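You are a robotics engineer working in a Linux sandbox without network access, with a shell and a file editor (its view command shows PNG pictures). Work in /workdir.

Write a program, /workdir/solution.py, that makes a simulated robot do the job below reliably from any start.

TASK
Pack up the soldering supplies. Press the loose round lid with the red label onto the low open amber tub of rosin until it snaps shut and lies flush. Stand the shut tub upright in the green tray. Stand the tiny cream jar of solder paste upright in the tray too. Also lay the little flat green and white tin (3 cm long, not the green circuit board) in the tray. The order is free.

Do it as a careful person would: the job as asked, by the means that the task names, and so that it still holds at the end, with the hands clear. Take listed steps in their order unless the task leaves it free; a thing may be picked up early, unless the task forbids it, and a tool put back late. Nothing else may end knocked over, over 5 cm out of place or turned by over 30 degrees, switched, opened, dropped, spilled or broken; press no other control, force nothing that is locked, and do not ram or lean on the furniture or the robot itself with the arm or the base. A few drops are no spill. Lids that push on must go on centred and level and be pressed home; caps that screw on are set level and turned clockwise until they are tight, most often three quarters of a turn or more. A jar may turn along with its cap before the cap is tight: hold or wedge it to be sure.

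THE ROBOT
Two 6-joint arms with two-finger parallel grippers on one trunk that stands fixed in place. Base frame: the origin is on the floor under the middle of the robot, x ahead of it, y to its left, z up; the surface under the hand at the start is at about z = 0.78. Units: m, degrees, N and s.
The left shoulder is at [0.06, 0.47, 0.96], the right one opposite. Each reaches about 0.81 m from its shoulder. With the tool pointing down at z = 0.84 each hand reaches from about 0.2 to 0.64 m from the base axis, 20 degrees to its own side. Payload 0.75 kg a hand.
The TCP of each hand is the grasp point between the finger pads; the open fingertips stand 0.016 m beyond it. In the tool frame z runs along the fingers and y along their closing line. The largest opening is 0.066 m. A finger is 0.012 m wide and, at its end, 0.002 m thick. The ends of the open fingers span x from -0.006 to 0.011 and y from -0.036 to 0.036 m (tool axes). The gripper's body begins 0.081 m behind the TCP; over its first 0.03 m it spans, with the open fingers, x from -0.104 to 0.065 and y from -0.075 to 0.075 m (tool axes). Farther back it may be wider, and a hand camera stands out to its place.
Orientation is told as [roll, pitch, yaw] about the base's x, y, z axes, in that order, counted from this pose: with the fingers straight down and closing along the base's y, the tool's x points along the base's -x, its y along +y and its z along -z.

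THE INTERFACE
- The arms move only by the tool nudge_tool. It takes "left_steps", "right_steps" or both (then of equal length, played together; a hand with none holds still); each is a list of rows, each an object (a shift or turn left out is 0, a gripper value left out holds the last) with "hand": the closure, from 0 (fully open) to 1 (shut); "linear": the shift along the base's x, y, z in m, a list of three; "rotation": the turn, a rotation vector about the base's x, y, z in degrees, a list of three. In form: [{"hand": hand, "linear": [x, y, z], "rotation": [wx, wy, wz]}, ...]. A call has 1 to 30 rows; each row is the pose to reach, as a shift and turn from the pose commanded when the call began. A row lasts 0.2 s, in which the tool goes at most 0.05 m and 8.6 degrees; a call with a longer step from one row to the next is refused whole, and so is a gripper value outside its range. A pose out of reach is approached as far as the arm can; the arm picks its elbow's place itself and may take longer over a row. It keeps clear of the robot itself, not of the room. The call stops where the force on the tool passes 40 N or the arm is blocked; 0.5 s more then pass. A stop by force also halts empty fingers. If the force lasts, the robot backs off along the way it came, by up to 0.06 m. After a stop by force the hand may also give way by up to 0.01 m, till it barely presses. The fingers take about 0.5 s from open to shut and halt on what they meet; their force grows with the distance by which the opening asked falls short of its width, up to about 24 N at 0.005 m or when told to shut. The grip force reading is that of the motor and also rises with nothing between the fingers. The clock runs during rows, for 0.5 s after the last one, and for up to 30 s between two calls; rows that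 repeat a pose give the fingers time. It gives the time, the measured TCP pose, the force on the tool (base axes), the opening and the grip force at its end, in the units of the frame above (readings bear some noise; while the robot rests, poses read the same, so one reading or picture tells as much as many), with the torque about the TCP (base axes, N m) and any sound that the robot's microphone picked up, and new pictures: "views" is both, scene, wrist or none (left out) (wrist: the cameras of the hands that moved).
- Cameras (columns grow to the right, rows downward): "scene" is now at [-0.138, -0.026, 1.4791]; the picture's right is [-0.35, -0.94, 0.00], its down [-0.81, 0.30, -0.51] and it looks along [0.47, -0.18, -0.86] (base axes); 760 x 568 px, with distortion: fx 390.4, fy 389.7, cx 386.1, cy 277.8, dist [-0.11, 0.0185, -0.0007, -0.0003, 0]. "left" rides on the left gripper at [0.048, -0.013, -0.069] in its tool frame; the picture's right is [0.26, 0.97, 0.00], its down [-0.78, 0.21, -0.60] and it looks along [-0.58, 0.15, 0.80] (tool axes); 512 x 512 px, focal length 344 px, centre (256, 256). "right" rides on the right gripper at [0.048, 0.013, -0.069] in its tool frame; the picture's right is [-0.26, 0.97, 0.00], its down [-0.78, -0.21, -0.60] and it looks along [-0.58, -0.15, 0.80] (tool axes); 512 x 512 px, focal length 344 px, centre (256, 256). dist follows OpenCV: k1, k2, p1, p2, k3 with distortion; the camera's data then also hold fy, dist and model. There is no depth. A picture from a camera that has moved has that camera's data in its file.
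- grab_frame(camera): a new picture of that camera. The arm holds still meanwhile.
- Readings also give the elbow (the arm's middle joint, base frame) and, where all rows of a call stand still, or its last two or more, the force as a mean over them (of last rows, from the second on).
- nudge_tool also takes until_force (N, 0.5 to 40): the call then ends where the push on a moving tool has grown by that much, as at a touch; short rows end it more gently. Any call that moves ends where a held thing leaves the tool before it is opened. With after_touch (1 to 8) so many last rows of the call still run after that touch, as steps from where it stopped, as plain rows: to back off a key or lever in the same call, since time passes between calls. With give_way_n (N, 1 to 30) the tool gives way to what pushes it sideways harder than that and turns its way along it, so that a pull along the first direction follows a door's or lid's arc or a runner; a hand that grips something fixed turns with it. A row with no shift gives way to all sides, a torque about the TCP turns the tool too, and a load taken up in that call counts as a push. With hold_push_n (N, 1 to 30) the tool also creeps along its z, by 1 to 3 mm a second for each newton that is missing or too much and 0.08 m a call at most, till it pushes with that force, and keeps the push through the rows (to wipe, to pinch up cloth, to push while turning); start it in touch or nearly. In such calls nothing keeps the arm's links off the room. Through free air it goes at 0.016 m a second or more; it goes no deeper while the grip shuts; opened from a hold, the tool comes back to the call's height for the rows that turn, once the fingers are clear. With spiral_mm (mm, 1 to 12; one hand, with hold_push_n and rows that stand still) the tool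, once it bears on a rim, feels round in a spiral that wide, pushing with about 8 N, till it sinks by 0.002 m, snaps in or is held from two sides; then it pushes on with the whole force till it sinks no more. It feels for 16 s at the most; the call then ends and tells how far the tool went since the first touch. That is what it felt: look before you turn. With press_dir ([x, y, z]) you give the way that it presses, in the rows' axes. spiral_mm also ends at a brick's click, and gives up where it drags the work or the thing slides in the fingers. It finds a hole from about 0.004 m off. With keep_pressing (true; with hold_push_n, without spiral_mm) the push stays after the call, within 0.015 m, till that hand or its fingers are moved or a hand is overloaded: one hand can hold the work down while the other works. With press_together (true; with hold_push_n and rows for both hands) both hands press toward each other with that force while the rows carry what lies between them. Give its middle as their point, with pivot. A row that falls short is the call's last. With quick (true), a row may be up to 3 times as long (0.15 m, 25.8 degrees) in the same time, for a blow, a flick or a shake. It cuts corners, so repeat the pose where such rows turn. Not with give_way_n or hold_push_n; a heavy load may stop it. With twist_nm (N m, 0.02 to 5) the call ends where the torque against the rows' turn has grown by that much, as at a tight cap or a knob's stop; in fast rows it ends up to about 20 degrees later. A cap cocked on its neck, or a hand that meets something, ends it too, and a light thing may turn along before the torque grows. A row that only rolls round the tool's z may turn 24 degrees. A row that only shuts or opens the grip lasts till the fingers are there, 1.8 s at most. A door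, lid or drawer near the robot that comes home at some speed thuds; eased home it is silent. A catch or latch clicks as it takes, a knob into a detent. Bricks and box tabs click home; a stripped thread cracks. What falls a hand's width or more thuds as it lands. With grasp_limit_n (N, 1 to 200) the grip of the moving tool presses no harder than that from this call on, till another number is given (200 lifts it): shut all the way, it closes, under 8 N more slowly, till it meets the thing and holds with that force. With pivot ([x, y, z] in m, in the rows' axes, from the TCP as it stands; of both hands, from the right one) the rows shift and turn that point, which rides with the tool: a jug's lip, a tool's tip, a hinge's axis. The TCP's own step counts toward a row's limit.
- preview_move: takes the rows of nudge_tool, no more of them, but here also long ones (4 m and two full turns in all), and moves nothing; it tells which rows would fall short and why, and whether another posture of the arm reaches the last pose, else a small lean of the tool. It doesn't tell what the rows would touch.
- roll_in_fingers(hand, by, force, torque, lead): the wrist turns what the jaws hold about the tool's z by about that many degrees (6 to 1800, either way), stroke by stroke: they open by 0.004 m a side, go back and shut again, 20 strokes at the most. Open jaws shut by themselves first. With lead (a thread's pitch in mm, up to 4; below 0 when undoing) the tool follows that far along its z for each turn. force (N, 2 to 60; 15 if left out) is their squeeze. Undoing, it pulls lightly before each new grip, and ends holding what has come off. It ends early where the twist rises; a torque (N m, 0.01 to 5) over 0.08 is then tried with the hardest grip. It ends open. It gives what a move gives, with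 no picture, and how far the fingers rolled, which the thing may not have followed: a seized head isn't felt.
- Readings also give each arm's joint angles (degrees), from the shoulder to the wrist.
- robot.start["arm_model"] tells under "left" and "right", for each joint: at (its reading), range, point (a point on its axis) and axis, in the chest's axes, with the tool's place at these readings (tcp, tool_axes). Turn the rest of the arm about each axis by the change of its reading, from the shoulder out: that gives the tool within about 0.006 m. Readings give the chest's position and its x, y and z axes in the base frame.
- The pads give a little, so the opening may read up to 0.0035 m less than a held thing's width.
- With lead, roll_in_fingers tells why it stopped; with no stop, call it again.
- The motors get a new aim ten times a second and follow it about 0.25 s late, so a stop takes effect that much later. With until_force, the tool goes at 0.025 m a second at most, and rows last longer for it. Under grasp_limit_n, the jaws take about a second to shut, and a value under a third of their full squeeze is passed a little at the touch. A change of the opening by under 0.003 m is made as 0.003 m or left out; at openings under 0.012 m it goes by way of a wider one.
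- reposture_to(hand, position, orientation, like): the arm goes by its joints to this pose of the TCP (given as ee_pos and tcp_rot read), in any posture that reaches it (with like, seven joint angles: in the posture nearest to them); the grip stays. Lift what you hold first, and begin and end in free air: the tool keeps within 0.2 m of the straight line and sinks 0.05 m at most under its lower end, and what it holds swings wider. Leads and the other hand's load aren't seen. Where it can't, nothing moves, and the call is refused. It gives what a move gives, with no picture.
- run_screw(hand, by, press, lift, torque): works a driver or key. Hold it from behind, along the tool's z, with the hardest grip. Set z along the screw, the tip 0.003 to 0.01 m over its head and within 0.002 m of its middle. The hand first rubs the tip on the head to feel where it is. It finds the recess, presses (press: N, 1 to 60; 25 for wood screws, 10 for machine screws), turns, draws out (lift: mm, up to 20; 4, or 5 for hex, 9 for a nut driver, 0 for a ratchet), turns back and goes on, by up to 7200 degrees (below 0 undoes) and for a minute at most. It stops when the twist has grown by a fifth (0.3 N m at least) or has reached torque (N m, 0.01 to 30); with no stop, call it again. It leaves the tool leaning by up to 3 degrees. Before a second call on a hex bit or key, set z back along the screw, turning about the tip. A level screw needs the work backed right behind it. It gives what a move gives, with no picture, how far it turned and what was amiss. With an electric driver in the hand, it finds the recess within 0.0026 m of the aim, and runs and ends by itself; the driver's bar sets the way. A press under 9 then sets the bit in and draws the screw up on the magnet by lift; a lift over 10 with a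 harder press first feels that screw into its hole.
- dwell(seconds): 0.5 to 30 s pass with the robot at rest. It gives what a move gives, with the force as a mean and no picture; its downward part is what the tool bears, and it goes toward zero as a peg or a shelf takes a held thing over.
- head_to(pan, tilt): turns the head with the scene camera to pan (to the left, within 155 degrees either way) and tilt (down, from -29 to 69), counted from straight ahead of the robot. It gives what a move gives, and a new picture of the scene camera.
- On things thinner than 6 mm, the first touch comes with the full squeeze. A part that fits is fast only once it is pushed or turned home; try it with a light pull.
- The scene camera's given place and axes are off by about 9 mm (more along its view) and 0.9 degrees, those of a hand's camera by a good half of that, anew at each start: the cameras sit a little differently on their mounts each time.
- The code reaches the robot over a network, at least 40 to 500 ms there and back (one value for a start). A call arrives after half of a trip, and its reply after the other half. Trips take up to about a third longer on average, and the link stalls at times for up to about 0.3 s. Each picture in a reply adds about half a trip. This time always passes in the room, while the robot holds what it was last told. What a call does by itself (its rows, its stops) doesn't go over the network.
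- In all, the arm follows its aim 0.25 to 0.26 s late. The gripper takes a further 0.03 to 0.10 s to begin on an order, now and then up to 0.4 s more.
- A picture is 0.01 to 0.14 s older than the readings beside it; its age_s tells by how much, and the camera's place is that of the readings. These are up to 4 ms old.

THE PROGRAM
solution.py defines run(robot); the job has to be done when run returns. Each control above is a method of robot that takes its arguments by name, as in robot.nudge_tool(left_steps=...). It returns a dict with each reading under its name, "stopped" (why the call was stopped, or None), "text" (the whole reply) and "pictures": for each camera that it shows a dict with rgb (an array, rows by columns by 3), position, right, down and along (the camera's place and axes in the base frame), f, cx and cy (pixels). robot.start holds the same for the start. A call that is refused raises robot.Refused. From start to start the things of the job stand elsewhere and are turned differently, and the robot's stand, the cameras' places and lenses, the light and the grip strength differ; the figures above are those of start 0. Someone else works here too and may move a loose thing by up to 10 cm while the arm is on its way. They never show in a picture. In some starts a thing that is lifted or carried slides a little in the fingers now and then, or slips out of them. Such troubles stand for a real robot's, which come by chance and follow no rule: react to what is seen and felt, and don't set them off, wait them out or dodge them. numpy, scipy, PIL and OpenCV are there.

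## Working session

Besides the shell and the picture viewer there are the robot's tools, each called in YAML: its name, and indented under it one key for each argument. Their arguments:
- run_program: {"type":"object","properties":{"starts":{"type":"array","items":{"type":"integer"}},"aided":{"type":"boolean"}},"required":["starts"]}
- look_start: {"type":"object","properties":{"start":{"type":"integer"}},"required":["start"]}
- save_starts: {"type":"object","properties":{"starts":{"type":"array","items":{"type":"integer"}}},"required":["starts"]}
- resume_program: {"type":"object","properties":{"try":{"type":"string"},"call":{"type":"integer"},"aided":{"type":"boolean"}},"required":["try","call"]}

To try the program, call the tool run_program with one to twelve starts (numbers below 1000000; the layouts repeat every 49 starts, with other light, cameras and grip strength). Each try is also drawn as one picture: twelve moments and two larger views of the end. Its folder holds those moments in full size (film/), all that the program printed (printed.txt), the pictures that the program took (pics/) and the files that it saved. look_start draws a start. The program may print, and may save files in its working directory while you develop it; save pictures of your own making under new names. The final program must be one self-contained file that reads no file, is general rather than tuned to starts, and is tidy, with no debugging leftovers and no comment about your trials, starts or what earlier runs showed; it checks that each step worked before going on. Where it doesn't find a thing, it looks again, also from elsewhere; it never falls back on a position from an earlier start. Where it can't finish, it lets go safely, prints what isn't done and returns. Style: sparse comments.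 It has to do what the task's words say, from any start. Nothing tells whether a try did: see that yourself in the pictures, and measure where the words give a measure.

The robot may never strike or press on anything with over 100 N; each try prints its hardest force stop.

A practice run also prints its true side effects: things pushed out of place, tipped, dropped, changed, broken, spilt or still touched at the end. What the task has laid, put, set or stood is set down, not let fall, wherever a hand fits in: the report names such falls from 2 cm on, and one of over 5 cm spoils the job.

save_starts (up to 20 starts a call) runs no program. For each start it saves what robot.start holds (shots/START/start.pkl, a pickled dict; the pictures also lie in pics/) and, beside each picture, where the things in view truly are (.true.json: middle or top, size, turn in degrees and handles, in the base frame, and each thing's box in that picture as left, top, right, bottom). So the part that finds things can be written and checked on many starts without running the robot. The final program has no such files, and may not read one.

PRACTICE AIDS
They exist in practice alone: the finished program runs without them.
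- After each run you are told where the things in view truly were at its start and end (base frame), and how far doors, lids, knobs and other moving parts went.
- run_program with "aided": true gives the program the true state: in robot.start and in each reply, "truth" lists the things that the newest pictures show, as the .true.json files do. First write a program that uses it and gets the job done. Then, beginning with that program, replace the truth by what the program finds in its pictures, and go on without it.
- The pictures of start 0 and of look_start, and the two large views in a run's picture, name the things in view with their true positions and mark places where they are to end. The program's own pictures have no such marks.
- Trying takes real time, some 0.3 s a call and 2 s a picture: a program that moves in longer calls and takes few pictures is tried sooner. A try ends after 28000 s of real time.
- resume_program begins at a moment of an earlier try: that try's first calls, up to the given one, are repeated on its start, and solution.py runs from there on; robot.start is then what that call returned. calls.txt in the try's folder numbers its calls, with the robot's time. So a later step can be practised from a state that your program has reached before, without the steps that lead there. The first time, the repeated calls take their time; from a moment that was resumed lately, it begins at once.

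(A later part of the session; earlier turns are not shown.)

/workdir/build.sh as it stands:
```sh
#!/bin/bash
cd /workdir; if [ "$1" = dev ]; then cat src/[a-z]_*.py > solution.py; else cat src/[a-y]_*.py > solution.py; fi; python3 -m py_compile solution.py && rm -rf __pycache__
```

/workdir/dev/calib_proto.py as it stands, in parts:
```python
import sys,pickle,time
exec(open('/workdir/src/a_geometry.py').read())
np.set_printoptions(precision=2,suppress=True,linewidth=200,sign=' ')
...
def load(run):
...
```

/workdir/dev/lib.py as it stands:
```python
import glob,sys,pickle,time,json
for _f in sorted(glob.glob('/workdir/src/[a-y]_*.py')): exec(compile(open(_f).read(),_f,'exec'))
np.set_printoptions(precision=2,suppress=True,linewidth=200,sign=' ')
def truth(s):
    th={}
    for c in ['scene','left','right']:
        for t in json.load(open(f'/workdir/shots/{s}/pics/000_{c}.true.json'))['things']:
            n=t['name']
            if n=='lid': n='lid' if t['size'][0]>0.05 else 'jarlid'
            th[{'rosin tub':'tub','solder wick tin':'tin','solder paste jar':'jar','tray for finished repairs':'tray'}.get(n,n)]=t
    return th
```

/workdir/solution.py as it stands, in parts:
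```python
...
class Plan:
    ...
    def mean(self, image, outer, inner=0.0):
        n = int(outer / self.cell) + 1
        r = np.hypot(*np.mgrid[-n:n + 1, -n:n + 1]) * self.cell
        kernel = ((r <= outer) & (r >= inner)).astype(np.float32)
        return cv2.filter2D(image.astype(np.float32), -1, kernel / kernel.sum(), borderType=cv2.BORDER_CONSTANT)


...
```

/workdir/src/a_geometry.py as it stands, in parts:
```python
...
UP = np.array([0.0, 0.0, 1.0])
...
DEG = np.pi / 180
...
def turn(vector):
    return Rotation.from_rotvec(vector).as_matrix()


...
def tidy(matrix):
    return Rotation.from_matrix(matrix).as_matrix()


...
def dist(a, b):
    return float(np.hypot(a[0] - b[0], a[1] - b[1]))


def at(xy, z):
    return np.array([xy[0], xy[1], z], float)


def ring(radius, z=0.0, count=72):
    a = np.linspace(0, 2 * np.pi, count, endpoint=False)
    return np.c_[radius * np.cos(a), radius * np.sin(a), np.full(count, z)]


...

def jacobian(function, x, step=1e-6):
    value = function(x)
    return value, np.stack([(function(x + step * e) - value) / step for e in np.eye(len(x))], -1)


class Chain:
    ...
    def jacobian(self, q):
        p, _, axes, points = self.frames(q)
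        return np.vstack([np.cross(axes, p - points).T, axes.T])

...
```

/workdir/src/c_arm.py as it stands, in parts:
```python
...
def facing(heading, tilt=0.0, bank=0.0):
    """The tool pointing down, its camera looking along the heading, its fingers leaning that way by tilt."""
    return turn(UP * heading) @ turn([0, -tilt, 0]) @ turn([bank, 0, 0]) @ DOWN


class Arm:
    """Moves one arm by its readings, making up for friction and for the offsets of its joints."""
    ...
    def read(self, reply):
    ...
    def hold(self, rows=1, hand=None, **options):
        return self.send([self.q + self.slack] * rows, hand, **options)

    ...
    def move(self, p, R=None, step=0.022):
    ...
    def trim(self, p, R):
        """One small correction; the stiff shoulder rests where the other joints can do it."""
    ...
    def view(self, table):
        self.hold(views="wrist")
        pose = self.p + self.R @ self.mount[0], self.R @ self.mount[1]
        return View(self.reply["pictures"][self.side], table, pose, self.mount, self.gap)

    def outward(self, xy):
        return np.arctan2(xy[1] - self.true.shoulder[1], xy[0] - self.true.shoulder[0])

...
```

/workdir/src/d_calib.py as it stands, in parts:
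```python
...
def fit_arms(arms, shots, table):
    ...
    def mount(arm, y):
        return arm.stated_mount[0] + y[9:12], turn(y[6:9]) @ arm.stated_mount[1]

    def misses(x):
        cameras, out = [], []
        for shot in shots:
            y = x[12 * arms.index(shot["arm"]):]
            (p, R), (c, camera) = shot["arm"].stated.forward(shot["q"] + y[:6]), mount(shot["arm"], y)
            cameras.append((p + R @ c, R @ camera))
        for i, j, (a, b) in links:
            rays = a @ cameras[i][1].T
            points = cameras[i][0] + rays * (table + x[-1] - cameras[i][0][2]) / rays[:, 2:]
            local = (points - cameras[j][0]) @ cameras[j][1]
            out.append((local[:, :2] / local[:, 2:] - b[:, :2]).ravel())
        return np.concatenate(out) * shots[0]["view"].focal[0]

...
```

```bash
cd /workdir && cp -r src dev/src_v1 && python3 - <<'EOF'
s=open('src/a_geometry.py').read()
i=s.index('def ring(');j=s.index('def jacobian(')
s=s[:i]+'''def disc(diameter):
    return diameter, diameter, diameter / 2


def outline(shape, z=0.0):
    """Points round a shape (length, width, corner radius)."""
    length, width, corner = shape
    angles = (np.arange(72) + 0.5) * 5 * DEG
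    arc = np.c_[np.cos(angles), np.sin(angles)]
    return np.c_[corner * arc + np.sign(arc) * [length / 2 - corner, width / 2 - corner], np.full(72, z)]


def beyond(shape, points):
    """How far points lie outside a shape, seen from above."""
    length, width, corner = shape
    d = np.abs(points[..., :2]) - [length / 2 - corner, width / 2 - corner]
    return np.linalg.norm(np.maximum(d, 0), axis=-1) + np.minimum(d.max(-1), 0) - corner


'''+s[j:]
open('src/a_geometry.py','w').write(s)
EOF
cat > src/b_view.py <<'EOF'


FINGERTIPS = np.array([0.0033, 0.0, 0.0152])
OPEN = 0.066
WOOD = np.array([120.0, 101.0, 84.0])


def finger_shape(sign, gap, margin=0.0, heights=(0.0, 0.06)):
    """Corners of one finger in the tool frame."""
    return np.array([[x, sign * (gap / 2 + y), FINGERTIPS[2] - h + margin] for h in heights
                     for x in (-0.002 - 0.36 * h - margin, 0.0086 + 0.25 * h + margin)
                     for y in (-margin, 0.002 + 0.5 * h + margin)])


class View:
    """A picture of a hand's camera, with its pose and with colour maps that do not depend on the light."""

    def __init__(self, picture, table, pose, mount, gap=OPEN):
        self.rgb = np.asarray(picture["rgb"])
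        self.c, self.R = pose
        self.focal = picture["f"]
        self.centre = np.array([picture["cx"], picture["cy"]]) - 0.5
        self.table = table
        self.clear = np.ones(self.rgb.shape[:2], np.uint8)
        self.clear[int(0.8 * len(self.clear)):] = 0
        for sign in (-1, 1):
            self.hide(self.pixels((finger_shape(sign, gap, 0.0015, (0.0, 0.055)) - mount[0]) @ mount[1]))
        self.balance()

    @staticmethod
    def stated_pose(picture):
        axes = np.array([picture["right"], picture["down"], picture["along"]]).T
        return np.array(picture["position"], float), tidy(axes)

    def hide(self, pixels):
        cv2.fillConvexPoly(self.clear, cv2.convexHull(np.clip(pixels, -9999, 9999).astype(np.int32)), 0)

    def pixels(self, local):
        return local[..., :2] / np.maximum(local[..., 2:], 1e-3) * self.focal + self.centre

    def project(self, points):
        return self.pixels((points - self.c) @ self.R)

    @staticmethod
    def sample(image, pixels, order=1):
        return map_coordinates(image, [pixels[..., 1], pixels[..., 0]], order=order, mode="constant")

    def sees(self, points):
        return self.sample(self.clear, self.project(points), 0) > 0

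    def sharpness(self, points):
        """Grows with the number of pixels that a level patch at these points fills."""
        rays = self.c - points
        return np.maximum(rays[..., 2], 0) / np.linalg.norm(rays, axis=-1) ** 3

    def balance(self):
        plan = Plan((0.38, 0.0), 0.3, 0.004, self.table)
        pixels = plan.of(self, self.rgb)[plan.of(self, self.clear) > 0].astype(float) + 1
        rg, gb = np.log(pixels[:, 0] / pixels[:, 1]), np.log(pixels[:, 1] / pixels[:, 2])
        wood = (rg > 0.05) & (rg < 0.4) & (gb > 0.03) & (gb < 0.5)
        gain = WOOD / np.median(pixels[wood], 0) if wood.sum() > 60 else np.ones(3)
        r, g, b = np.moveaxis(cv2.GaussianBlur(self.rgb * gain, (0, 0), 0.6).astype(np.float32) + 4, -1, 0)
        self.light = (r + g + b) / np.float32(WOOD.sum() + 12)
        self.warm = (r - g) / (r + g)
        self.yellow = (g - b) / (g + b)
        self.tints = np.dstack(tints(self.light, self.warm, self.yellow))

    def colour(self, name):
        """How much each pixel has of a colour."""
        def above(values, low, high):
            return np.clip((values - low) / (high - low), 0, 1)

        if name == "red":
            return above(self.warm - 0.3 * self.yellow, 0.12, 0.5)
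        if name == "amber":
            return above(self.yellow, 0.15, 0.45) * above(self.warm, -0.06, 0.0) * above(-self.warm, -0.35, -0.25)
        if name == "green":
            return above(-self.warm, -0.02, 0.16) * above(self.yellow, -0.08, -0.02)
        if name == "deep green":
            return above(-self.warm, 0.0, 0.45)
        if name == "bright":
            return 1.5 * np.log(self.light) - 3 * self.warm
        return above(-np.abs(self.warm - 0.085), -0.075, -0.05) * above(
            -np.abs(self.yellow - 0.09), -0.13, -0.08) * above(self.light, 0.25, 0.4)


def tints(light, warm, yellow):
    return np.log(light), 4 * warm, 4 * yellow


class Plan:
    """A square grid on a level plane, onto which pictures are drawn as seen from above."""

    def __init__(self, centre, half, cell, z):
        self.cell = cell
        self.corner = np.array(centre[:2]) - half
        steps = np.arange(round(2 * half / cell) + 1) * cell
        x, y = np.meshgrid(self.corner[0] + steps, self.corner[1] + steps)
        self.points = np.dstack([x, y, np.full_like(x, z)])
        self.view = self.pixels = None

    def of(self, view, image):
        if view is not self.view:
            self.view, self.pixels = view, np.clip(view.project(self.points), -9, 9999).astype(np.float32)
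        return cv2.remap(image, self.pixels, None, cv2.INTER_LINEAR)

    def blend(self, views, images):
        """The mean of the views' images, the sharper ones counting more, and where any of them shows the plane."""
        weights = [(self.of(view, view.clear) * view.sharpness(self.points))[..., None] for view in views]
        total = sum(weight * np.atleast_3d(self.of(*pair)) for weight, pair in zip(weights, zip(views, images)))
        return (total / (sum(weights) + 1e-9)).astype(np.float32), sum(weights)[..., 0] > 0

    def place(self, cells):
        return self.corner + np.asarray(cells) * self.cell


def outline_edges(view, image, points, reach, count=90):
    """Looks across the outline of the projected points for the edge where the image falls off."""
    pixels = view.project(points)
    hull = cv2.convexHull(pixels.astype(np.float32), returnPoints=False).ravel()
    following = np.roll(hull, -1)
    sides = pixels[following] - pixels[hull]
    lengths = np.linalg.norm(sides, axis=1) + 1e-9
    ends = np.cumsum(lengths)
    along = (np.arange(count) + 0.5) / count * ends[-1]
    side = np.searchsorted(ends, along)
    share = (1 - (ends[side] - along) / lengths[side])[:, None]
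    first, second = hull[side], following[side]
    spots = pixels[first] + share * sides[side]
    normals = sides[side][:, ::-1] * [1, -1] / lengths[side][:, None]
    normals *= np.sign(((spots - spots.mean(0)) * normals).sum())
    scale = view.focal / np.linalg.norm(points.mean(0) - view.c)
    offsets = np.arange(-1, 1.001, 0.025) * max(3.0, reach * scale)
    probes = spots[:, None] + offsets[:, None] * normals[:, None]
    step = offsets[1] - offsets[0]
    fall = -gaussian_filter1d(view.sample(image, probes), max(1.0, 1 / step), order=1, mode="nearest") / step
    visible = view.sample(view.clear, probes, 0).all(1)
    found = spots + offsets[fall.argmax(1), None] * normals
    good = visible & (fall.max(1) > 0.03)

    def misses(moved):
        pixels = view.project(moved)
        return (((1 - share) * pixels[first] + share * pixels[second] - found) * normals).sum(1)[good]

    return misses, visible.sum(), visible.mean()


def fit_outline(view, colour, points, x, spread, reaches):
    """Fits x so that points(x) have the outline of a patch of that colour.

    Gives x, the share of the visible outline that agrees, and the share that is visible.
    """
    start, x, prior = np.array(x, float), np.array(x, float), 1 / np.array(spread) ** 2
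    image = view.colour(colour)
    for reach in reaches:
        misses, count, visible = outline_edges(view, image, points(x), reach)
        for _ in range(4):
            r, J = jacobian(lambda y: misses(points(y)), x)
            if len(r) < 12:
                return start, 0.0, visible
            weights = 1 / (1 + (r / max(0.5, 1.5 * np.median(np.abs(r)))) ** 2)
            x -= np.linalg.solve((J.T * weights) @ J + np.diag(prior), (J.T * weights) @ r + prior * (x - start))
    return x, (np.abs(misses(points(x))) < 1.5).sum() / count, visible
EOF
sed -i 's/\.focal\[0\]/.focal/' src/d_calib.py
cat > src/e_find.py <<'EOF'


class Kind:
    """What a thing looks like: its body, the patches of its top as (shape, light, warm, yellow), and its best edge."""

    def __init__(self, body, height, cell, patches, colour, edge, reach):
        self.body, self.height, self.cell, self.patches = body, height, cell, patches
        self.colour, self.edge, self.reach = colour, edge, reach
        self.round = body[0] == body[1]

    def likeness(self, image, yaw):
        """How well the top, turned by yaw, explains a plan of tints around each of its cells."""
        half = np.ceil(np.hypot(*self.patches[0][0][:2]) / 2 / self.cell) * self.cell
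        points = Plan((0, 0), half, self.cell, 0).points @ turn(UP * yaw)
        covers = [np.clip(0.5 - beyond(patch[0], points) / self.cell, 0, 1)[..., None] for patch in self.patches]
        top = np.array(tints(*self.patches[0][1:]))
        for cover, patch in zip(covers, self.patches):
            top = top + cover * (tints(*patch[1:]) - top)
        weight = covers[0] / covers[0].sum()
        top -= (weight * top).sum((0, 1))
        shared = sum(cv2.filter2D(image[..., k], -1, (weight * top)[..., k]) for k in range(3))
        spread = cv2.filter2D((image ** 2).sum(-1), -1, weight) - (cv2.filter2D(image, -1, weight) ** 2).sum(-1)
        return (2 * shared - spread) / (weight * top ** 2).sum()

    def candidates(self, views, centre, half, ground):
        plan = Plan(centre, half, self.cell, ground + self.height)
        image, seen = plan.blend(views, [view.tints for view in views])
        image[~seen] = tints(*BARE)
        yaws = [0.0] if self.round else np.arange(12) * 15 * DEG
        scores = np.array([self.likeness(image, yaw) for yaw in yaws])
        best = scores.max(0)
        for _ in range(4):
            cell = np.unravel_index(best.argmax(), best.shape)
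            yield best[cell], at(plan.points[cell], ground), yaws[scores[:, cell[0], cell[1]].argmax()]
            best[np.linalg.norm(plan.points - plan.points[cell], axis=-1) < self.body[1] / 2] = -9


BARE = (1.0, 0.085, 0.09)
KINDS = {
    "lid": Kind(disc(0.063), 0.008, 0.002,
                [(disc(0.061), 1.15, 0.13, 0.36), (disc(0.048), 1.5, 0.1, 0.22), (disc(0.038), 1.3, 0.42, 0.0)],
                "red", outline(disc(0.038), 0.008), 0.005),
    "tub": Kind(disc(0.058), 0.0214, 0.002, [(disc(0.078), *BARE), (disc(0.058), 1.15, 0.14, 0.35)],
                "amber", np.vstack([outline(disc(0.0584), 0.0214), outline(disc(0.0546))]), 0.008),
    "jar": Kind(disc(0.033), 0.031, 0.001,
                [(disc(0.037), *BARE), (disc(0.031), 1.7, 0.05, 0.08), (disc(0.0226), 2.1, 0.05, 0.14),
                 (disc(0.0194), 1.3, 0.2, 0.15), (disc(0.0178), 2.1, 0.05, 0.14)],
                "bright", outline(disc(0.0175), 0.031), 0.0015),
    "tin": Kind((0.029, 0.021, 0.002), 0.0062, 0.001,
                [((0.030, 0.022, 0.002), 1.6, 0.0, 0.03), ((0.0278, 0.0202, 0.002), 1.2, -0.33, 0.17),
                 (disc(0.01), 1.6, 0.0, 0.0)],
                "deep green", outline((0.0278, 0.0202, 0.002), 0.0062), 0.002),
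    "tray": Kind((0.19, 0.1, 0.01), 0.026, 0.004, [((0.22, 0.13, 0.02), *BARE), ((0.19, 0.1, 0.01), 1.1, -0.25, 0.06)],
                 "green", np.vstack([outline((0.19, 0.1, 0.01), 0.026), outline((0.19, 0.1, 0.01))]), 0.015),
}
EOF
cat > dev/t1.py <<'EOF'
from lib import *
for run in ['008_start6','008_start23','009_start14','009_start29','009_start23']:
    table,D=pickle.load(open(f'../runs/{run}/log.pkl','rb'))
    V=[View(d[2],table,d[3],d[4]) for d in D if d[0]=='survey'];T=[d[5] for d in D if d[0]=='scene'][0]
    for n,k in KINDS.items():
        t=time.time();C=list(k.candidates(V,(0.42,-0.03),0.33,table))
        H=[]
        for d in D:
            if d[0]==n:
                v=View(d[2],table,d[3],d[4]);c=list(k.candidates([v],d[5][n]['centre'],0.15,table))
                H.append(f"{c[0][0]:.2f}{'' if dist(c[0][1],d[5][n]['centre'])<0.015 else '!'}/{c[1][0]:.2f}")
        print(run,n,*[f"{s:.2f}@{dist(p,T[n]['centre'])*1000:.0f}" for s,p,y in C],'|',*H)
EOF
cd dev && time python3 t1.py
```

```text
008_start6 lid 0.65@2 0.10@406 0.07@321 0.05@391 | 0.62/0.03 0.58/0.01 0.55/0.02 0.63/0.12 0.59/0.03 0.52/0.05
008_start6 tub 0.15@35 0.14@374 0.13@433 0.10@529 | 0.23/0.19 0.13/0.04 0.24/0.02
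008_start6 jar 0.80@2 0.32@403 0.29@253 0.29@463 | 0.77/0.22 0.76/0.21 0.76/0.22 0.66/0.45 0.58/0.17 0.53/0.24
008_start6 tin 0.55@3 0.10@167 0.10@197 0.09@236 | 0.38/0.03 0.16/0.02 0.05/0.04 0.32/0.01 0.10/0.02 0.01!/0.01
008_start6 tray 0.12@6 0.05@193 0.03@218 0.02@552 | 0.37/0.00 0.00/0.00
008_start23 lid 0.57@10 0.13@166 0.09@369 0.06@293 | 0.57/0.09 0.49/0.01 0.47/0.01
008_start23 tub 0.18@460 0.12@428 0.08@374 0.08@489 | 0.10!/0.09 0.04!/0.02 0.02!/0.02
008_start23 jar 0.68@8 0.34@229 0.25@251 0.24@151 | 0.59/0.18 0.54/0.16 0.46/0.16 0.55/0.31 0.43/0.21 0.41/0.16
008_start23 tin 0.42@7 0.08@157 0.07@216 0.06@249 | 0.34/0.09 0.30/0.06 0.46/0.05 0.24/0.07 0.11!/0.09 0.10!/0.10
008_start23 tray 0.35@8 0.04@251 0.04@196 0.01@191 | 0.33/0.00 0.18/0.00
009_start14 lid 0.59@6 0.06@279 0.06@250 0.05@352 | 0.52/0.05 0.49/0.01 0.47/0.02
009_start14 tub 0.48@8 0.19@352 0.18@441 0.18@577 | 0.57/0.06 0.55/0.02 0.55/0.02
009_start14 jar 0.78@5 0.27@468 0.24@241 0.21@465 | 0.67/0.19 0.64/0.28 0.66/0.16 0.66/0.18 0.61/0.21 0.54/0.20
009_start14 tin 0.40@6 0.10@213 0.08@123 0.06@181 | 0.12/0.04 0.01!/0.01 0.01!/0.01 0.32/0.01 0.01!/0.01 0.01!/0.01
009_start14 tray 0.55@6 0.03@197 0.01@153 0.01@245 | 0.57/0.00 0.21/0.00
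009_start29 lid 0.64@2 0.11@312 0.04@207 0.04@345 | 0.62/0.01 0.56/0.01 0.52/0.01 0.65/0.03 0.65/0.02 0.62/0.02
009_start29 tub 0.16@20 0.14@560 0.13@469 0.12@420 | 0.16/0.08 0.17/0.07 0.14/0.09
009_start29 jar 0.73@2 0.33@404 0.28@466 0.23@477 | 0.66/0.22 0.33/0.24 0.16!/0.15 0.68/0.19 0.62/0.16 0.62/0.18
009_start29 tin 0.47@2 0.07@156 0.07@171 0.06@117 | 0.55/0.09 0.33/0.01 0.01!/0.01
009_start29 tray 0.59@4 0.08@238 0.04@207 0.03@194 | 0.48/0.00 0.23/0.00
009_start23 lid 0.57@10 0.12@166 0.08@369 0.06@293 | 0.54/0.09 0.49/0.01 0.46/0.01
009_start23 tub 0.17@460 0.12@428 0.08@491 0.08@382 | 0.12!/0.08 0.03!/0.03 0.02!/0.02
009_start23 jar 0.69@8 0.32@228 0.25@150 0.24@251 | 0.56/0.20 0.58/0.16 0.45/0.16 0.56/0.32 0.47/0.21 0.39/0.16
009_start23 tin 0.42@7 0.08@157 0.07@249 0.07@216 | 0.32/0.08 0.27/0.06 0.33/0.04 0.29/0.07 0.11!/0.09 0.09!/0.09
009_start23 tray 0.36@8 0.04@196 0.02@191 0.01@484 | 0.33/0.00 0.21/0.00
real	0m50.008s
user	0m49.505s
sys	0m2.225s
```

```bash
cd /workdir/dev && cat > t2.py <<'EOF'
from lib import *
from collections import defaultdict
P=defaultdict(list);rows=defaultdict(list)
for run in ['008_start6','008_start23','009_start14','009_start29']:
    table,D=pickle.load(open(f'../runs/{run}/log.pkl','rb'))
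    for d in D:
        n=d[0]
        if n not in KINDS: continue
        k=KINDS[n];v=View(d[2],table,d[3],d[4]);t=d[5][n];yaw=t['yaw']*DEG+(np.pi/2 if n=='tray' else 0)
        p=at(t['centre'],table)
        if n=='jar': p=next(k.candidates([v],p,0.015,table))[1]
        f=lambda x:k.edge@turn(UP*x[2]).T+at(x,table)
        x,ag,vis=fit_outline(v,k.colour,f,[p[0],p[1],yaw],[0.01,0.01,1e-7 if k.round else 0.3],(0.0015,0.001) if n=='jar' else (0.012,0.008,0.004,0.002,0.001))
        print(n,f'{ag:.2f}/{vis:.2f}',end='; ')
        half=k.body[0]*0.75;pl=Plan((0,0),half,half/50,0);loc=pl.points.copy();pl.points=pl.points@turn(UP*x[2]).T+at(x,table+k.height)
        im=pl.of(v,v.tints);rows[n].append(pl.of(v,v.rgb)[:100,:100])
        b=beyond(k.body,loc) if n=='tray' else np.linalg.norm(loc,axis=-1)
        st={'jar':0.0007,'tin':0.001,'tray':0.006}.get(n,0.002)
        for i in range(-8,23):
            m=(np.floor(b/st)==i)&(pl.of(v,v.clear)>0)
            if n=='tin': m&=beyond(k.body,loc)<-0.0012
            if m.sum() and ag>0.5: P[n,round((i+.5)*st*1000,1)].append(im[m].mean(0))
print()
for n in KINDS:
    ks=sorted(k for k in P if k[0]==n);M=np.array([np.mean(P[k],0) for k in ks])
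    print(n,np.array([k[1] for k in ks]));print(' l',np.exp(M[:,0]));print(' w',M[:,1]/4);print(' y',M[:,2]/4)
cv2.imwrite('/tmp/a.png',np.vstack([np.hstack((rows[n][::max(1,len(rows[n])//12)]+[rows[n][0]*0]*12)[:12]) for n in KINDS])[...,::-1])
EOF
python3 t2.py
```

```text
lid 1.00/1.00; lid 1.00/1.00; lid 1.00/1.00; tub 1.00/1.00; tub 0.94/1.00; tub 0.96/0.60; tin 0.83/1.00; tin 0.88/1.00; tin 0.92/1.00; jar 1.00/1.00; jar 1.00/1.00; jar 0.97/1.00; lid 1.00/1.00; lid 1.00/1.00; lid 1.00/1.00; tin 0.87/1.00; tin 0.89/1.00; tin 0.92/1.00; jar 1.00/1.00; jar 1.00/1.00; jar 0.38/1.00; tray 0.99/1.00; tray 0.91/0.77; lid 1.00/1.00; lid 1.00/1.00; lid 1.00/1.00; tub 0.87/1.00; tub 0.90/1.00; tub 0.93/1.00; tin 0.84/1.00; tin 0.86/1.00; tin 0.93/1.00; jar 1.00/1.00; jar 1.00/1.00; jar 0.86/1.00; tin 0.84/1.00; tin 0.96/1.00; tin 0.98/1.00; jar 1.00/1.00; jar 1.00/1.00; jar 0.84/1.00; tray 0.99/1.00; tray 0.96/0.81; lid 1.00/1.00; lid 1.00/1.00; lid 1.00/1.00; tub 0.99/1.00; tub 0.96/1.00; tub 0.96/1.00; tin 0.82/1.00; tin 0.88/1.00; tin 0.94/1.00; jar 1.00/1.00; jar 1.00/1.00; jar 0.47/1.00; tin 0.87/1.00; tin 0.93/1.00; tin 0.98/1.00; jar 1.00/1.00; jar 1.00/1.00; jar 0.29/1.00; tray 1.00/0.93; tray 1.00/0.68; lid 1.00/1.00; lid 1.00/1.00; lid 1.00/1.00; tub 0.99/1.00; tub 0.91/1.00; tub 0.92/1.00; jar 1.00/1.00; jar 0.33/1.00; jar 0.36/1.00; lid 1.00/1.00; lid 1.00/1.00; lid 1.00/1.00; tin 0.86/1.00; tin 0.96/1.00; tin 0.99/1.00; jar 1.00/1.00; jar 1.00/1.00; jar 0.37/1.00; tray 1.00/0.76; tray 1.00/0.63; 
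lid [  1.   3.   5.   7.   9.  11.  13.  15.  17.  19.  21.  23.  25.  27.  29.  31.  33.  35.  37.  39.  41.  43.  45.]
 l [ 2.03  2.19  1.91  1.81  1.73  1.62  1.54  1.31  1.27  1.44  1.64  1.55  1.25  1.2   1.23  0.99  0.85  0.87  0.9   0.92  0.94  0.96  0.97]
 w [ 0.13  0.09  0.18  0.22  0.26  0.32  0.38  0.5   0.54  0.31  0.09  0.08  0.12  0.13  0.13  0.12  0.1   0.09  0.09  0.09  0.09  0.09  0.09]
 y [-0.01 -0.01 -0.02 -0.02 -0.02 -0.03 -0.04 -0.06 -0.05  0.09  0.19  0.21  0.35  0.38  0.35  0.27  0.16  0.12  0.1   0.1   0.09  0.09  0.09]
tub [  1.   3.   5.   7.   9.  11.  13.  15.  17.  19.  21.  23.  25.  27.  29.  31.  33.  35.  37.  39.  41.  43.  45.]
 l [ 1.11  1.11  1.11  1.1   1.1   1.1   1.09  1.09  1.09  1.08  1.06  1.02  1.    0.99  0.95  0.81  0.82  0.85  0.85  0.86  0.87  0.88  0.89]
 w [ 0.15  0.15  0.15  0.15  0.15  0.15  0.15  0.15  0.15  0.14  0.15  0.15  0.15  0.15  0.14  0.11  0.1   0.1   0.1   0.09  0.09  0.09  0.09]
 y [ 0.36  0.36  0.36  0.35  0.35  0.35  0.34  0.34  0.33  0.32  0.35  0.39  0.42  0.44  0.34  0.19  0.15  0.14  0.12  0.1   0.09  0.09  0.09]
jar [  0.3   1.1   1.8   2.4   3.1   3.9   4.5   5.2   5.9   6.6   7.3   8.1   8.7   9.4  10.1  10.8  11.5  12.2  12.9  13.7  14.3  15.   15.8]
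 l [ 2.05  1.87  1.7   1.65  1.72  1.84  1.93  2.    2.03  2.07  2.07  2.08  2.02  1.64  1.58  1.91  1.81  1.64  1.7   1.75  1.75  1.6   1.28]
 w [ 0.04  0.05  0.05  0.06  0.05  0.05  0.05  0.05  0.05  0.05  0.05  0.05  0.06  0.08  0.08  0.06  0.05  0.05  0.05  0.05  0.05  0.05  0.06]
 y [ 0.12  0.13  0.14  0.14  0.14  0.13  0.13  0.13  0.13  0.13  0.13  0.13  0.12  0.14  0.14  0.11  0.1   0.1   0.08  0.07  0.07  0.07  0.09]
tin [  0.5   1.5   2.5   3.5   4.5   5.5   6.5   7.5   8.5   9.5  10.5  11.5  12.5  13.5  14.5  15.5]
 l [ 1.45  1.61  1.71  1.84  2.11  1.8   1.16  1.06  1.29  1.63  1.31  1.07  1.05  1.06  1.07  1.12]
 w [-0.02 -0.01 -0.01 -0.02 -0.04 -0.14 -0.36 -0.44 -0.31 -0.2  -0.3  -0.44 -0.46 -0.42 -0.4  -0.32]
 y [ 0.01  0.01  0.01  0.01  0.02  0.07  0.19  0.22  0.17  0.11  0.16  0.22  0.23  0.22  0.21  0.18]
tray [-45. -39. -33. -27. -21. -15.  -9.  -3.   3.   9.  15.  21.  27.  33.  39.  45.  51.  57.  63.  69.  75.  81.  87.  93.  99. 105.]
 l [ 1.23  1.19  1.13  1.03  0.9   0.8   0.67  0.8   0.85  0.93  0.98  1.    1.01  0.96  0.93  0.95  0.99  1.    1.    1.    1.01  1.03  1.04  1.03  1.04  1.04]
 w [-0.21 -0.21 -0.21 -0.21 -0.21 -0.21 -0.25 -0.23  0.04  0.08  0.08  0.08  0.07  0.07  0.07  0.07  0.07  0.07  0.08  0.08  0.07  0.08  0.08  0.08  0.08  0.07]
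 y [ 0.06  0.06  0.06  0.06  0.06  0.07  0.08  0.07  0.08  0.08  0.08  0.08  0.08  0.08  0.08  0.08  0.08  0.09  0.09  0.09  0.09  0.1   0.1   0.1   0.09  0.09]
```

View /tmp/a.png

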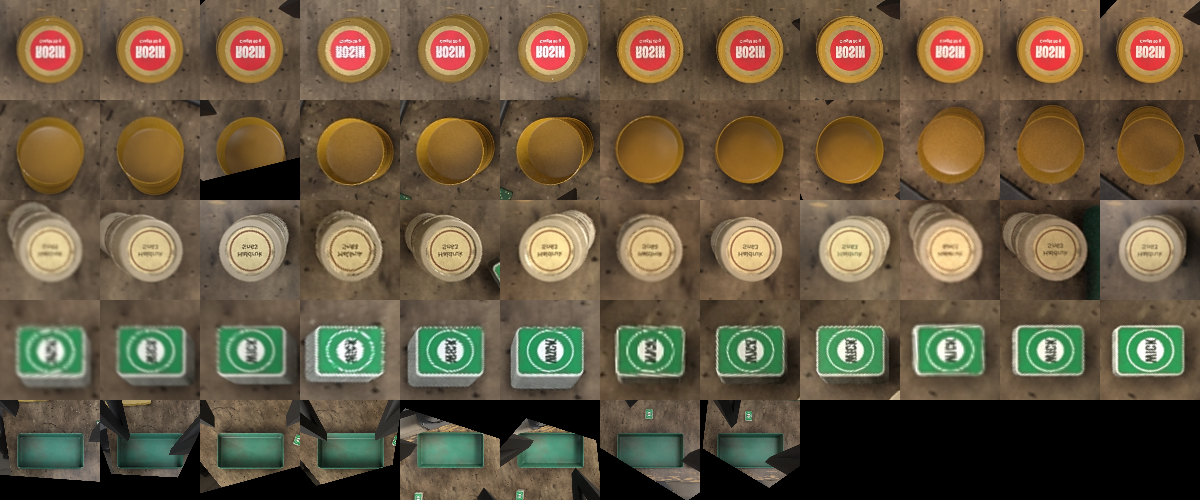

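```bash
cd /workdir && python3 - <<'EOF'
s=open('src/e_find.py').read()
s=s.replace("""        return (2 * shared - spread) / (weight * top ** 2).sum()
""","""        contrast = (weight * top ** 2).sum()
        return shared / np.sqrt(contrast * (np.maximum(spread, 0) + 0.2 * contrast))
""")
s=s.replace("""        image[~seen] = tints(*BARE)
""","""        image[~seen] = tints(*BARE)
        image = cv2.GaussianBlur(image, (0, 0), 0.7)
""")
i=s.index('KINDS = {')
s=s[:i]+'''KINDS = {
    "lid": Kind(disc(0.063), 0.008, 0.002,
                [(disc(0.061), 1.2, 0.13, 0.37), (disc(0.048), 1.6, 0.09, 0.2), (disc(0.038), 1.3, 0.52, -0.05),
                 (disc(0.026), 1.7, 0.26, -0.02)],
                "red", outline(disc(0.038), 0.008), 0.005),
    "tub": Kind(disc(0.058), 0.0214, 0.002, [(disc(0.084), *BARE), (disc(0.061), 1.15, 0.15, 0.36)],
                "amber", np.vstack([outline(disc(0.0584), 0.0214), outline(disc(0.0546))]), 0.01),
    "jar": Kind(disc(0.033), 0.031, 0.001,
                [(disc(0.037), *BARE), (disc(0.031), 1.7, 0.05, 0.08), (disc(0.023), 2.05, 0.05, 0.13),
                 (disc(0.0205), 1.4, 0.1, 0.15), (disc(0.0185), 2.05, 0.05, 0.13), (disc(0.008), 1.75, 0.05, 0.13)],
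                "bright", outline(disc(0.0183), 0.031), 0.0015),
    "tin": Kind((0.029, 0.021, 0.002), 0.0062, 0.001,
                [((0.031, 0.023, 0.002), 1.5, 0.0, 0.03), ((0.0278, 0.0202, 0.002), 1.1, -0.42, 0.22),
                 (disc(0.0195), 1.7, -0.17, 0.1), (disc(0.0175), 1.1, -0.42, 0.22), (disc(0.0115), 1.8, -0.02, 0.01)],
                "deep green", outline((0.0278, 0.0202, 0.002), 0.0062), 0.002),
    "tray": Kind((0.19, 0.1, 0.004), 0.026, 0.004,
                 [((0.23, 0.14, 0.02), *BARE), ((0.194, 0.104, 0.004), 0.9, -0.22, 0.07)],
                 "green", np.vstack([outline((0.19, 0.1, 0.004), 0.026), outline((0.19, 0.1, 0.004))]), 0.015),
}
'''
open('src/e_find.py','w').write(s)
EOF
cd dev && time python3 t1.py
```

```text
008_start6 lid 0.83@2 0.18@497 0.17@132 0.16@443 | 0.84/0.19 0.84/0.21 0.84/0.23 0.81/0.24 0.82/0.21 0.79/0.22
008_start6 tub 0.62@48 0.30@19 0.29@216 0.29@374 | 0.75/0.38 0.74/0.27 0.68/0.30
008_start6 jar 0.84@2 0.45@404 0.45@140 0.43@416 | 0.83/0.42 0.83/0.30 0.84/0.30 0.78/0.57 0.77/0.34 0.78/0.32
008_start6 tin 0.71@3 0.25@81 0.25@140 0.24@149 | 0.71/0.30 0.77/0.30 0.75/0.29 0.72/0.36 0.79/0.35 0.79/0.28
008_start6 tray 0.61@10 0.39@60 0.37@50 0.28@90 | 0.70/0.45 0.61/0.41
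008_start23 lid 0.83@10 0.24@166 0.19@449 0.18@430 | 0.83/0.30 0.84/0.35 0.85/0.26
008_start23 tub 0.44@16 0.40@22 0.39@232 0.31@172 | 0.69/0.36 0.64/0.29 0.64/0.27
008_start23 jar 0.81@8 0.50@229 0.46@371 0.44@293 | 0.80/0.36 0.79/0.57 0.81/0.45 0.73/0.51 0.72/0.34 0.74/0.32
008_start23 tin 0.74@8 0.24@183 0.24@197 0.24@24 | 0.74/0.23 0.76/0.24 0.76/0.23 0.73/0.25 0.77/0.26 0.79/0.26
008_start23 tray 0.69@8 0.45@49 0.37@56 0.28@50 | 0.71/0.45 0.68/0.45
009_start14 lid 0.82@6 0.19@51 0.15@50 0.14@441 | 0.82/0.19 0.83/0.27 0.83/0.17
009_start14 tub 0.79@9 0.31@578 0.30@127 0.30@261 | 0.84/0.29 0.86/0.22 0.86/0.25
009_start14 jar 0.84@5 0.57@519 0.48@405 0.45@297 | 0.82/0.38 0.83/0.45 0.85/0.39 0.78/0.44 0.77/0.35 0.77/0.36
009_start14 tin 0.72@6 0.27@107 0.24@192 0.24@206 | 0.70/0.34 0.75/0.25 0.74/0.37 0.72/0.35 0.76/0.37 0.77/0.36
009_start14 tray 0.75@6 0.47@45 0.41@56 0.29@58 | 0.77/0.49 0.68/0.49
009_start29 lid 0.82@2 0.19@293 0.17@443 0.17@311 | 0.83/0.14 0.84/0.20 0.84/0.18 0.80/0.24 0.82/0.12 0.83/0.23
009_start29 tub 0.58@6 0.42@229 0.33@35 0.28@156 | 0.74/0.26 0.74/0.34 0.73/0.25
009_start29 jar 0.83@2 0.54@405 0.46@369 0.44@466 | 0.82/0.37 0.76/0.36 0.70/0.31 0.77/0.37 0.78/0.26 0.79/0.31
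009_start29 tin 0.76@2 0.24@173 0.24@17 0.24@291 | 0.71/0.24 0.78/0.25 0.82/0.26
009_start29 tray 0.78@4 0.49@54 0.43@50 0.31@50 | 0.72/0.44 0.63/0.43
009_start23 lid 0.82@10 0.24@164 0.19@450 0.17@430 | 0.83/0.30 0.83/0.35 0.84/0.30
009_start23 tub 0.44@17 0.41@232 0.40@21 0.31@170 | 0.69/0.36 0.64/0.28 0.64/0.27
009_start23 jar 0.81@8 0.48@228 0.46@371 0.43@315 | 0.78/0.36 0.81/0.57 0.81/0.46 0.73/0.51 0.73/0.35 0.73/0.32
009_start23 tin 0.73@7 0.24@183 0.24@216 0.24@197 | 0.74/0.23 0.74/0.24 0.78/0.24 0.75/0.25 0.77/0.26 0.78/0.26
009_start23 tray 0.69@8 0.45@49 0.37@55 0.28@50 | 0.71/0.45 0.68/0.44
real	0m46.516s
user	0m46.152s
sys	0m2.057s
```

```bash
cd /workdir && cp src/z_dev.py dev/z_lid.py && cat > src/z_dev.py <<'EOF'


import pickle
def run(robot):
    a=Arm(robot,'left');L=[]
    send=a.send
    def logged(aims,hand=None,**o):
        q0,s0=a.q.copy(),a.slack.copy();r=send(aims,hand,**o);R=a.reply
        L.append(dict(q0=q0,s0=s0,aim=aims[-1],n=len(aims),q=a.q.copy(),s=a.slack.copy(),J=a.stated.jacobian(a.q),w=np.r_[R['left_ft_force'],R['left_torque']],mean=R.get('left_mean force'),t=R['clock'],tag=tag));return r
    a.send=logged
    rng=np.random.default_rng(1)
    for xy in ((0.3,0.0),(0.33,0.1),(0.36,0.03)):
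        R=facing(a.outward(xy));p=at(xy,0.9);tag='move'
        a.move(p,R)
        for k in range(8):
            t=p+rng.uniform(-0.008,0.008,3);tag='move';a.move(t,R,0.005)
            tag='trim'
            for i in range(3): a.trim(t,R)
            tag='hold'
            for i in range(2): a.hold(2)
    pickle.dump(L,open('log.pkl','wb'))
EOF
./build.sh dev
```

```text
(no output)
```

run_program:
  starts: [66]
  aided: true

```text
start 66: the program ran to its end; ended at 167 s after 147 calls; force stops 0; side effects: none; picture: runs/012_start66/film.png
truly, at the start (base frame, m): rosin tub middle [0.389, 0.016, 0.791], turned -173.0 degrees; solder wick tin middle [0.46, 0.033, 0.783], turned -131.0 degrees; finished tray top [0.409, -0.146, 0.784], turned 171.0 degrees; solder paste jar middle [0.3, -0.04, 0.795], turned -90.0 degrees; tray for finished repairs middle [0.409, -0.146, 0.793], turned 171.0 degrees; lid middle [0.3, -0.04, 0.807], turned -90.0 degrees; lid middle [0.33, 0.1, 0.784], turned -90.0 degrees; speaker board middle [0.525, -0.05, 0.781], turned -90.0 degrees; soldering iron middle [0.565, 0.076, 0.811], turned 0.0 degrees; iron rest middle [0.565, 0.085, 0.8], turned -90.0 degrees; yellow cloth middle [0.711, -0.284, 0.783], its own corners [[0.63, -0.212, 0.787], [0.64, -0.359, 0.783], [0.787, -0.354, 0.784], [0.774, -0.211, 0.783]], 100% lying open; spare battery middle [0.722, -0.125, 0.782], turned 94.0 degrees
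truly, at the end (base frame, m): rosin tub middle [0.389, 0.016, 0.791], turned -173.0 degrees; solder wick tin middle [0.46, 0.033, 0.783], turned -131.0 degrees; finished tray top [0.409, -0.146, 0.784], turned 171.0 degrees; solder paste jar middle [0.3, -0.04, 0.795], turned -90.0 degrees; lid middle [0.3, -0.04, 0.807], turned -90.0 degrees; lid middle [0.33, 0.1, 0.784], turned -90.0 degrees; tray for finished repairs middle [0.409, -0.146, 0.793], turned 171.0 degrees; speaker board middle [0.525, -0.05, 0.781], turned -90.0 degrees; soldering iron middle [0.565, 0.076, 0.811], turned 0.0 degrees; iron rest middle [0.565, 0.085, 0.8], turned -90.0 degrees; brass wool middle [0.675, 0.05, 0.794]; brass wool pot middle [0.675, 0.05, 0.795], turned -90.0 degrees; screw dish middle [0.695, 0.15, 0.787], turned -90.0 degrees; new speaker middle [0.725, -0.065, 0.782], turned -90.0 degrees; iron cord middle [0.552, 0.348, 0.786]; spare battery middle [0.722, -0.125, 0.782], turned 94.0 degrees
truly, parts that move: station heat knob turns from -120 (shut) to 120 (open) degrees: -120 at the start, -120 to -120 on the way, -120 at the end
```

```bash
cd /workdir/dev && cat > t3.py <<'EOF'
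from lib import *
import matplotlib; matplotlib.use('Agg'); import matplotlib.pyplot as plt
L=pickle.load(open('../runs/012_start66/log.pkl','rb'))
# absolute command (up to a constant) by dead reckoning
cmd=np.cumsum([l['aim']-(l['q0']+l['s0']) for l in L],0)
q=np.array([l['q'] for l in L]);tau=np.array([l['J'].T@l['w'] for l in L]);s=np.array([l['s'] for l in L])
lead=cmd-q
fig,ax=plt.subplots(2,6,figsize=(16,6))
for j in range(6):
    for g in range(3):
        sl=slice(1+49*g,49*(g+1));x=lead[sl,j]/DEG;y=tau[sl,j];c=np.polyfit(y,x,1)
        ax[0,j].plot(y,x-c[1],'.');print(j,g,c,np.std(x-np.polyval(c,y)))
        ax[1,j].plot(y,s[sl,j]/DEG,'.')
plt.tight_layout();plt.savefig('/tmp/a.png',dpi=75)
EOF
python3 t3.py
```

```text
Traceback (most recent call last):
  File "/workdir/dev/t3.py", line 2, in <module>
    import matplotlib; matplotlib.use('Agg'); import matplotlib.pyplot as plt
    ^^^^^^^^^^^^^^^^^
ModuleNotFoundError: No module named 'matplotlib'
```

View /tmp/a.png

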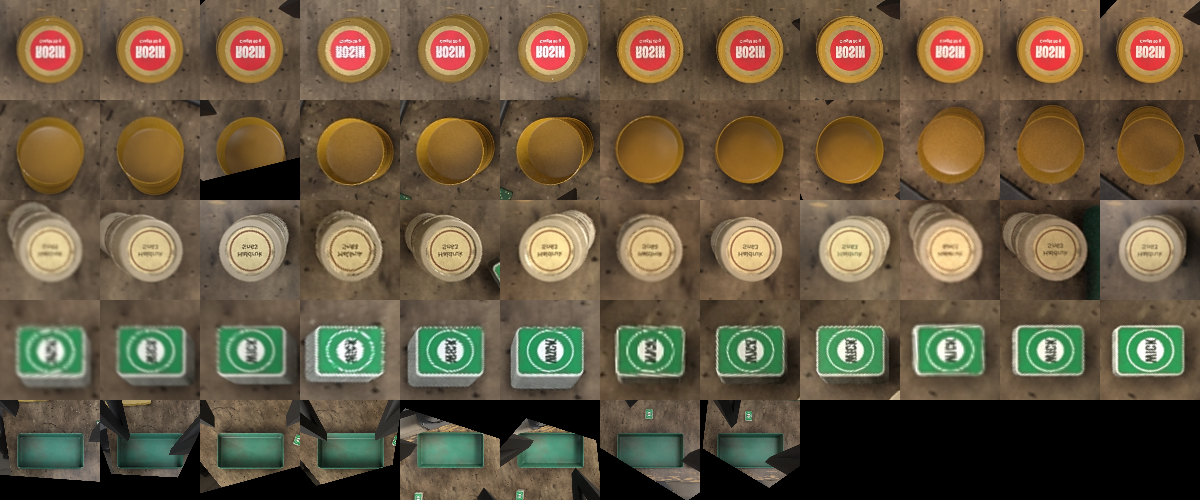

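```bash
cd /workdir/dev && cat > t3.py <<'EOF'
from lib import *
L=pickle.load(open('../runs/012_start66/log.pkl','rb'))
cmd=np.cumsum([l['aim']-(l['q0']+l['s0']) for l in L],0)
q=np.array([l['q'] for l in L]);tau=np.array([l['J'].T@l['w'] for l in L]);s=np.array([l['s'] for l in L])
lead=cmd-q
im=np.full((400,1200,3),255,np.uint8)
def plot(r,c,xs,ys,cols):
    X=(xs-xs.min())/np.ptp(xs)*180+10+200*c;Y=190-(ys-ys.min())/np.ptp(ys)*170+200*r
    for x,y,k in zip(X,Y,cols): cv2.circle(im,(int(x),int(y)),2,[(255,0,0),(0,160,0),(0,0,255)][k],-1)
    cv2.putText(im,f'x {xs.min():.2f}..{xs.max():.2f} y {ys.min():.2f}..{ys.max():.2f}',(200*c,200*r+12),0,0.35,(0,0,0))
g=np.arange(len(L))//49
for j in range(6):
    plot(0,j,tau[:,j],lead[:,j]/DEG,g);plot(1,j,tau[:,j],s[:,j]/DEG,g)
    for k in range(3):
        m=g==k;x=lead[m,j]/DEG;y=tau[m,j];c=np.polyfit(y,x,1);print(j,k,c,round(np.std(x-np.polyval(c,y)),3),end=' | ')
    print()
cv2.imwrite('/tmp/a.png',im)
for l,t,d in list(zip(L,tau,lead))[49:75]: print(l['tag'],'dcmd',(l['aim']-l['q0']-l['s0'])[[0,1,2,4]]/DEG,'dq',(l['q']-l['q0'])[[0,1,2,4]]/DEG,'tau',t[[0,1,2,4]],'s',l['s'][[0,1,2,4]]/DEG)
EOF
python3 t3.py
```

```text
0 0 [ -0.17 -60.82] 0.126 | 0 1 [ -0.2  -60.83] 0.112 | 0 2 [ -0.18 -60.89] 0.137 | 
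1 0 [  0.13 -23.16] 0.834 | 1 1 [  0.01 -22.91] 0.703 | 1 2 [  0.12 -23.58] 0.749 | 
2 0 [ -0.08 -56.25] 0.434 | 2 1 [ -0.1  -56.27] 0.296 | 2 2 [ -0.1  -56.09] 0.37 | 
3 0 [-0.23 -1.06] 0.119 | 3 1 [-0.16 -1.04] 0.094 | 3 2 [-0.04 -1.07] 0.088 | 
4 0 [   0.02 -102.71] 0.412 | 4 1 [   0.05 -102.85] 0.287 | 4 2 [   0.06 -102.67] 0.357 | 
5 0 [ -0.68 -60.46] 0.145 | 5 1 [ -1.82 -60.47] 0.17 | 5 2 [ -2.56 -60.51] 0.212 | 
move dcmd [ -9.62 -13.74  23.64 -11.08] dq [ -9.4  -13.04  22.79  -9.85] tau [ 0.08 -0.41 -5.34 -3.47] s [-0.14 -1.2   0.5  -0.28]
move dcmd [-1.06  2.61  0.23 -0.44] dq [-1.09  0.2   1.12 -1.32] tau [ 0.04 -1.96 -0.73  0.33] s [-0.14  1.21  0.5  -0.28]
trim dcmd [ 0.27 -0.61 -1.69  1.29] dq [ 0.06  0.23 -0.92  1.08] tau [-0.3   2.13  4.34  1.93] s [ 0.08  0.69 -0.5   0.28]
trim dcmd [-0.22 -0.09 -0.3   0.24] dq [-0.06  0.04 -0.65  0.42] tau [ 0.25  2.23  4.92  2.34] s [-0.08  0.56 -0.5   0.25]
trim dcmd [ 0.22  0.    1.13 -0.11] dq [ 0.   -0.05  0.61 -0.07] tau [-0.75 -2.08 -3.57 -1.41] s [ 0.14  0.61  0.5   0.21]
hold dcmd [ 0.  0. -0.  0.] dq [ 0.01 -0.03  0.14 -0.1 ] tau [-0.33 -1.63 -3.21 -1.33] s [ 0.12  0.65  0.38  0.27]
hold dcmd [ 0.  0.  0. -0.] dq [ 0.02  0.12 -0.12  0.09] tau [-0.24 -1.5  -2.94 -1.23] s [ 0.11  0.59  0.41  0.18]
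move dcmd [ 1.8  -2.41 -1.75  0.75] dq [ 1.8  -0.78 -1.56  0.73] tau [-0.18  3.66  2.64 -0.04] s [ 0.14 -1.2  -0.5   0.28]
trim dcmd [-0.28  0.6   1.78 -0.87] dq [-0.11 -0.11  1.27 -0.76] tau [ 0.74 -0.45 -4.31 -2.93] s [-0.04 -0.54  0.5  -0.28]
trim dcmd [ 0.22 -0.   -1.    0.59] dq [ 0.01 -0.   -0.2   0.4 ] tau [-0.13  2.97  3.    0.79] s [ 0.17 -0.54 -0.36  0.21]
trim dcmd [ 0.06  0.    0.84 -0.71] dq [ 0.05 -0.07  0.2  -0.53] tau [-0.37 -0.72 -5.07 -3.08] s [ 0.18 -0.47  0.35 -0.28]
hold dcmd [ 0.  0. -0.  0.] dq [ 0.09  0.02  0.13 -0.05] tau [-0.42 -1.21 -5.06 -2.87] s [ 0.09 -0.49  0.25 -0.23]
hold dcmd [-0.  0.  0.  0.] dq [ 0.01 -0.04  0.06 -0.02] tau [ 0.1  -0.44 -4.3  -2.7 ] s [ 0.08 -0.46  0.2  -0.21]
move dcmd [-0.64  2.9  -1.76  0.8 ] dq [-0.57  1.   -0.67  0.26] tau [ 0.68  1.24  5.5   3.26] s [-0.14  1.2  -0.5   0.31]
trim dcmd [ 0.39 -0.6   0.25 -0.95] dq [ 0.3   0.23 -0.49 -0.15] tau [-0.42  0.66  2.46  1.85] s [ 0.05  0.69 -0.5  -0.42]
trim dcmd [-0.3  -0.09  1.    0.81] dq [-0.02 -0.01  0.26  0.35] tau [ 0.29 -1.63 -3.34 -2.  ] s [-0.21  0.61  0.35  0.2 ]
trim dcmd [-0.11 -0.01 -0.88 -0.6 ] dq [-0.19  0.02 -0.22 -0.  ] tau [ 0.58  1.89  4.53  2.77] s [-0.13  0.58 -0.37 -0.39]
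hold dcmd [-0.  0. -0.  0.] dq [-0.09 -0.01 -0.03 -0.07] tau [ 0.14  1.34  3.49  2.26] s [-0.05  0.59 -0.35 -0.33]
hold dcmd [ 0.  0.  0.  0.] dq [ 0.01  0.08 -0.13  0.05] tau [ 0.05  0.7   3.21  2.33] s [-0.06  0.51 -0.25 -0.38]
move dcmd [-0.94 -2.82  1.7   0.61] dq [-0.84 -1.43  1.15  0.07] tau [ 0.06  0.56 -3.46 -3.13] s [-0.14 -1.2   0.5   0.16]
trim dcmd [ 0.07  0.6   0.27 -0.91] dq [-0.11  0.01  0.21 -0.22] tau [ 0.03 -1.69 -5.19 -2.75] s [ 0.03 -0.61  0.55 -0.42]
trim dcmd [ 0.17  0.01  0.07 -0.31] dq [ 0.05 -0.05  0.09 -0.15] tau [ 0.04  0.35 -0.46 -0.41] s [ 0.14 -0.55  0.52 -0.42]
trim dcmd [ 0.03  1.83 -1.38  1.05] dq [ 0.06  0.29 -0.26  0.18] tau [-0.45  1.56  5.66  3.14] s [ 0.11  1.1  -0.55  0.42]
hold dcmd [ 0.  0.  0. -0.] dq [ 0.01  0.12 -0.2   0.08] tau [-0.52  1.53  5.17  2.81] s [ 0.1   1.   -0.4   0.34]
hold dcmd [ 0.  0. -0.  0.] dq [ 0.01 -0.02  0.   -0.09] tau [-0.3   1.28  4.58  2.5 ] s [ 0.09  1.02 -0.4   0.41]
move dcmd [ 1.3  -2.8   3.24 -2.24] dq [ 1.42 -0.6   2.16 -1.46] tau [-0.23 -0.83 -5.64 -3.45] s [ 0.14 -1.2   0.5  -0.28]
```

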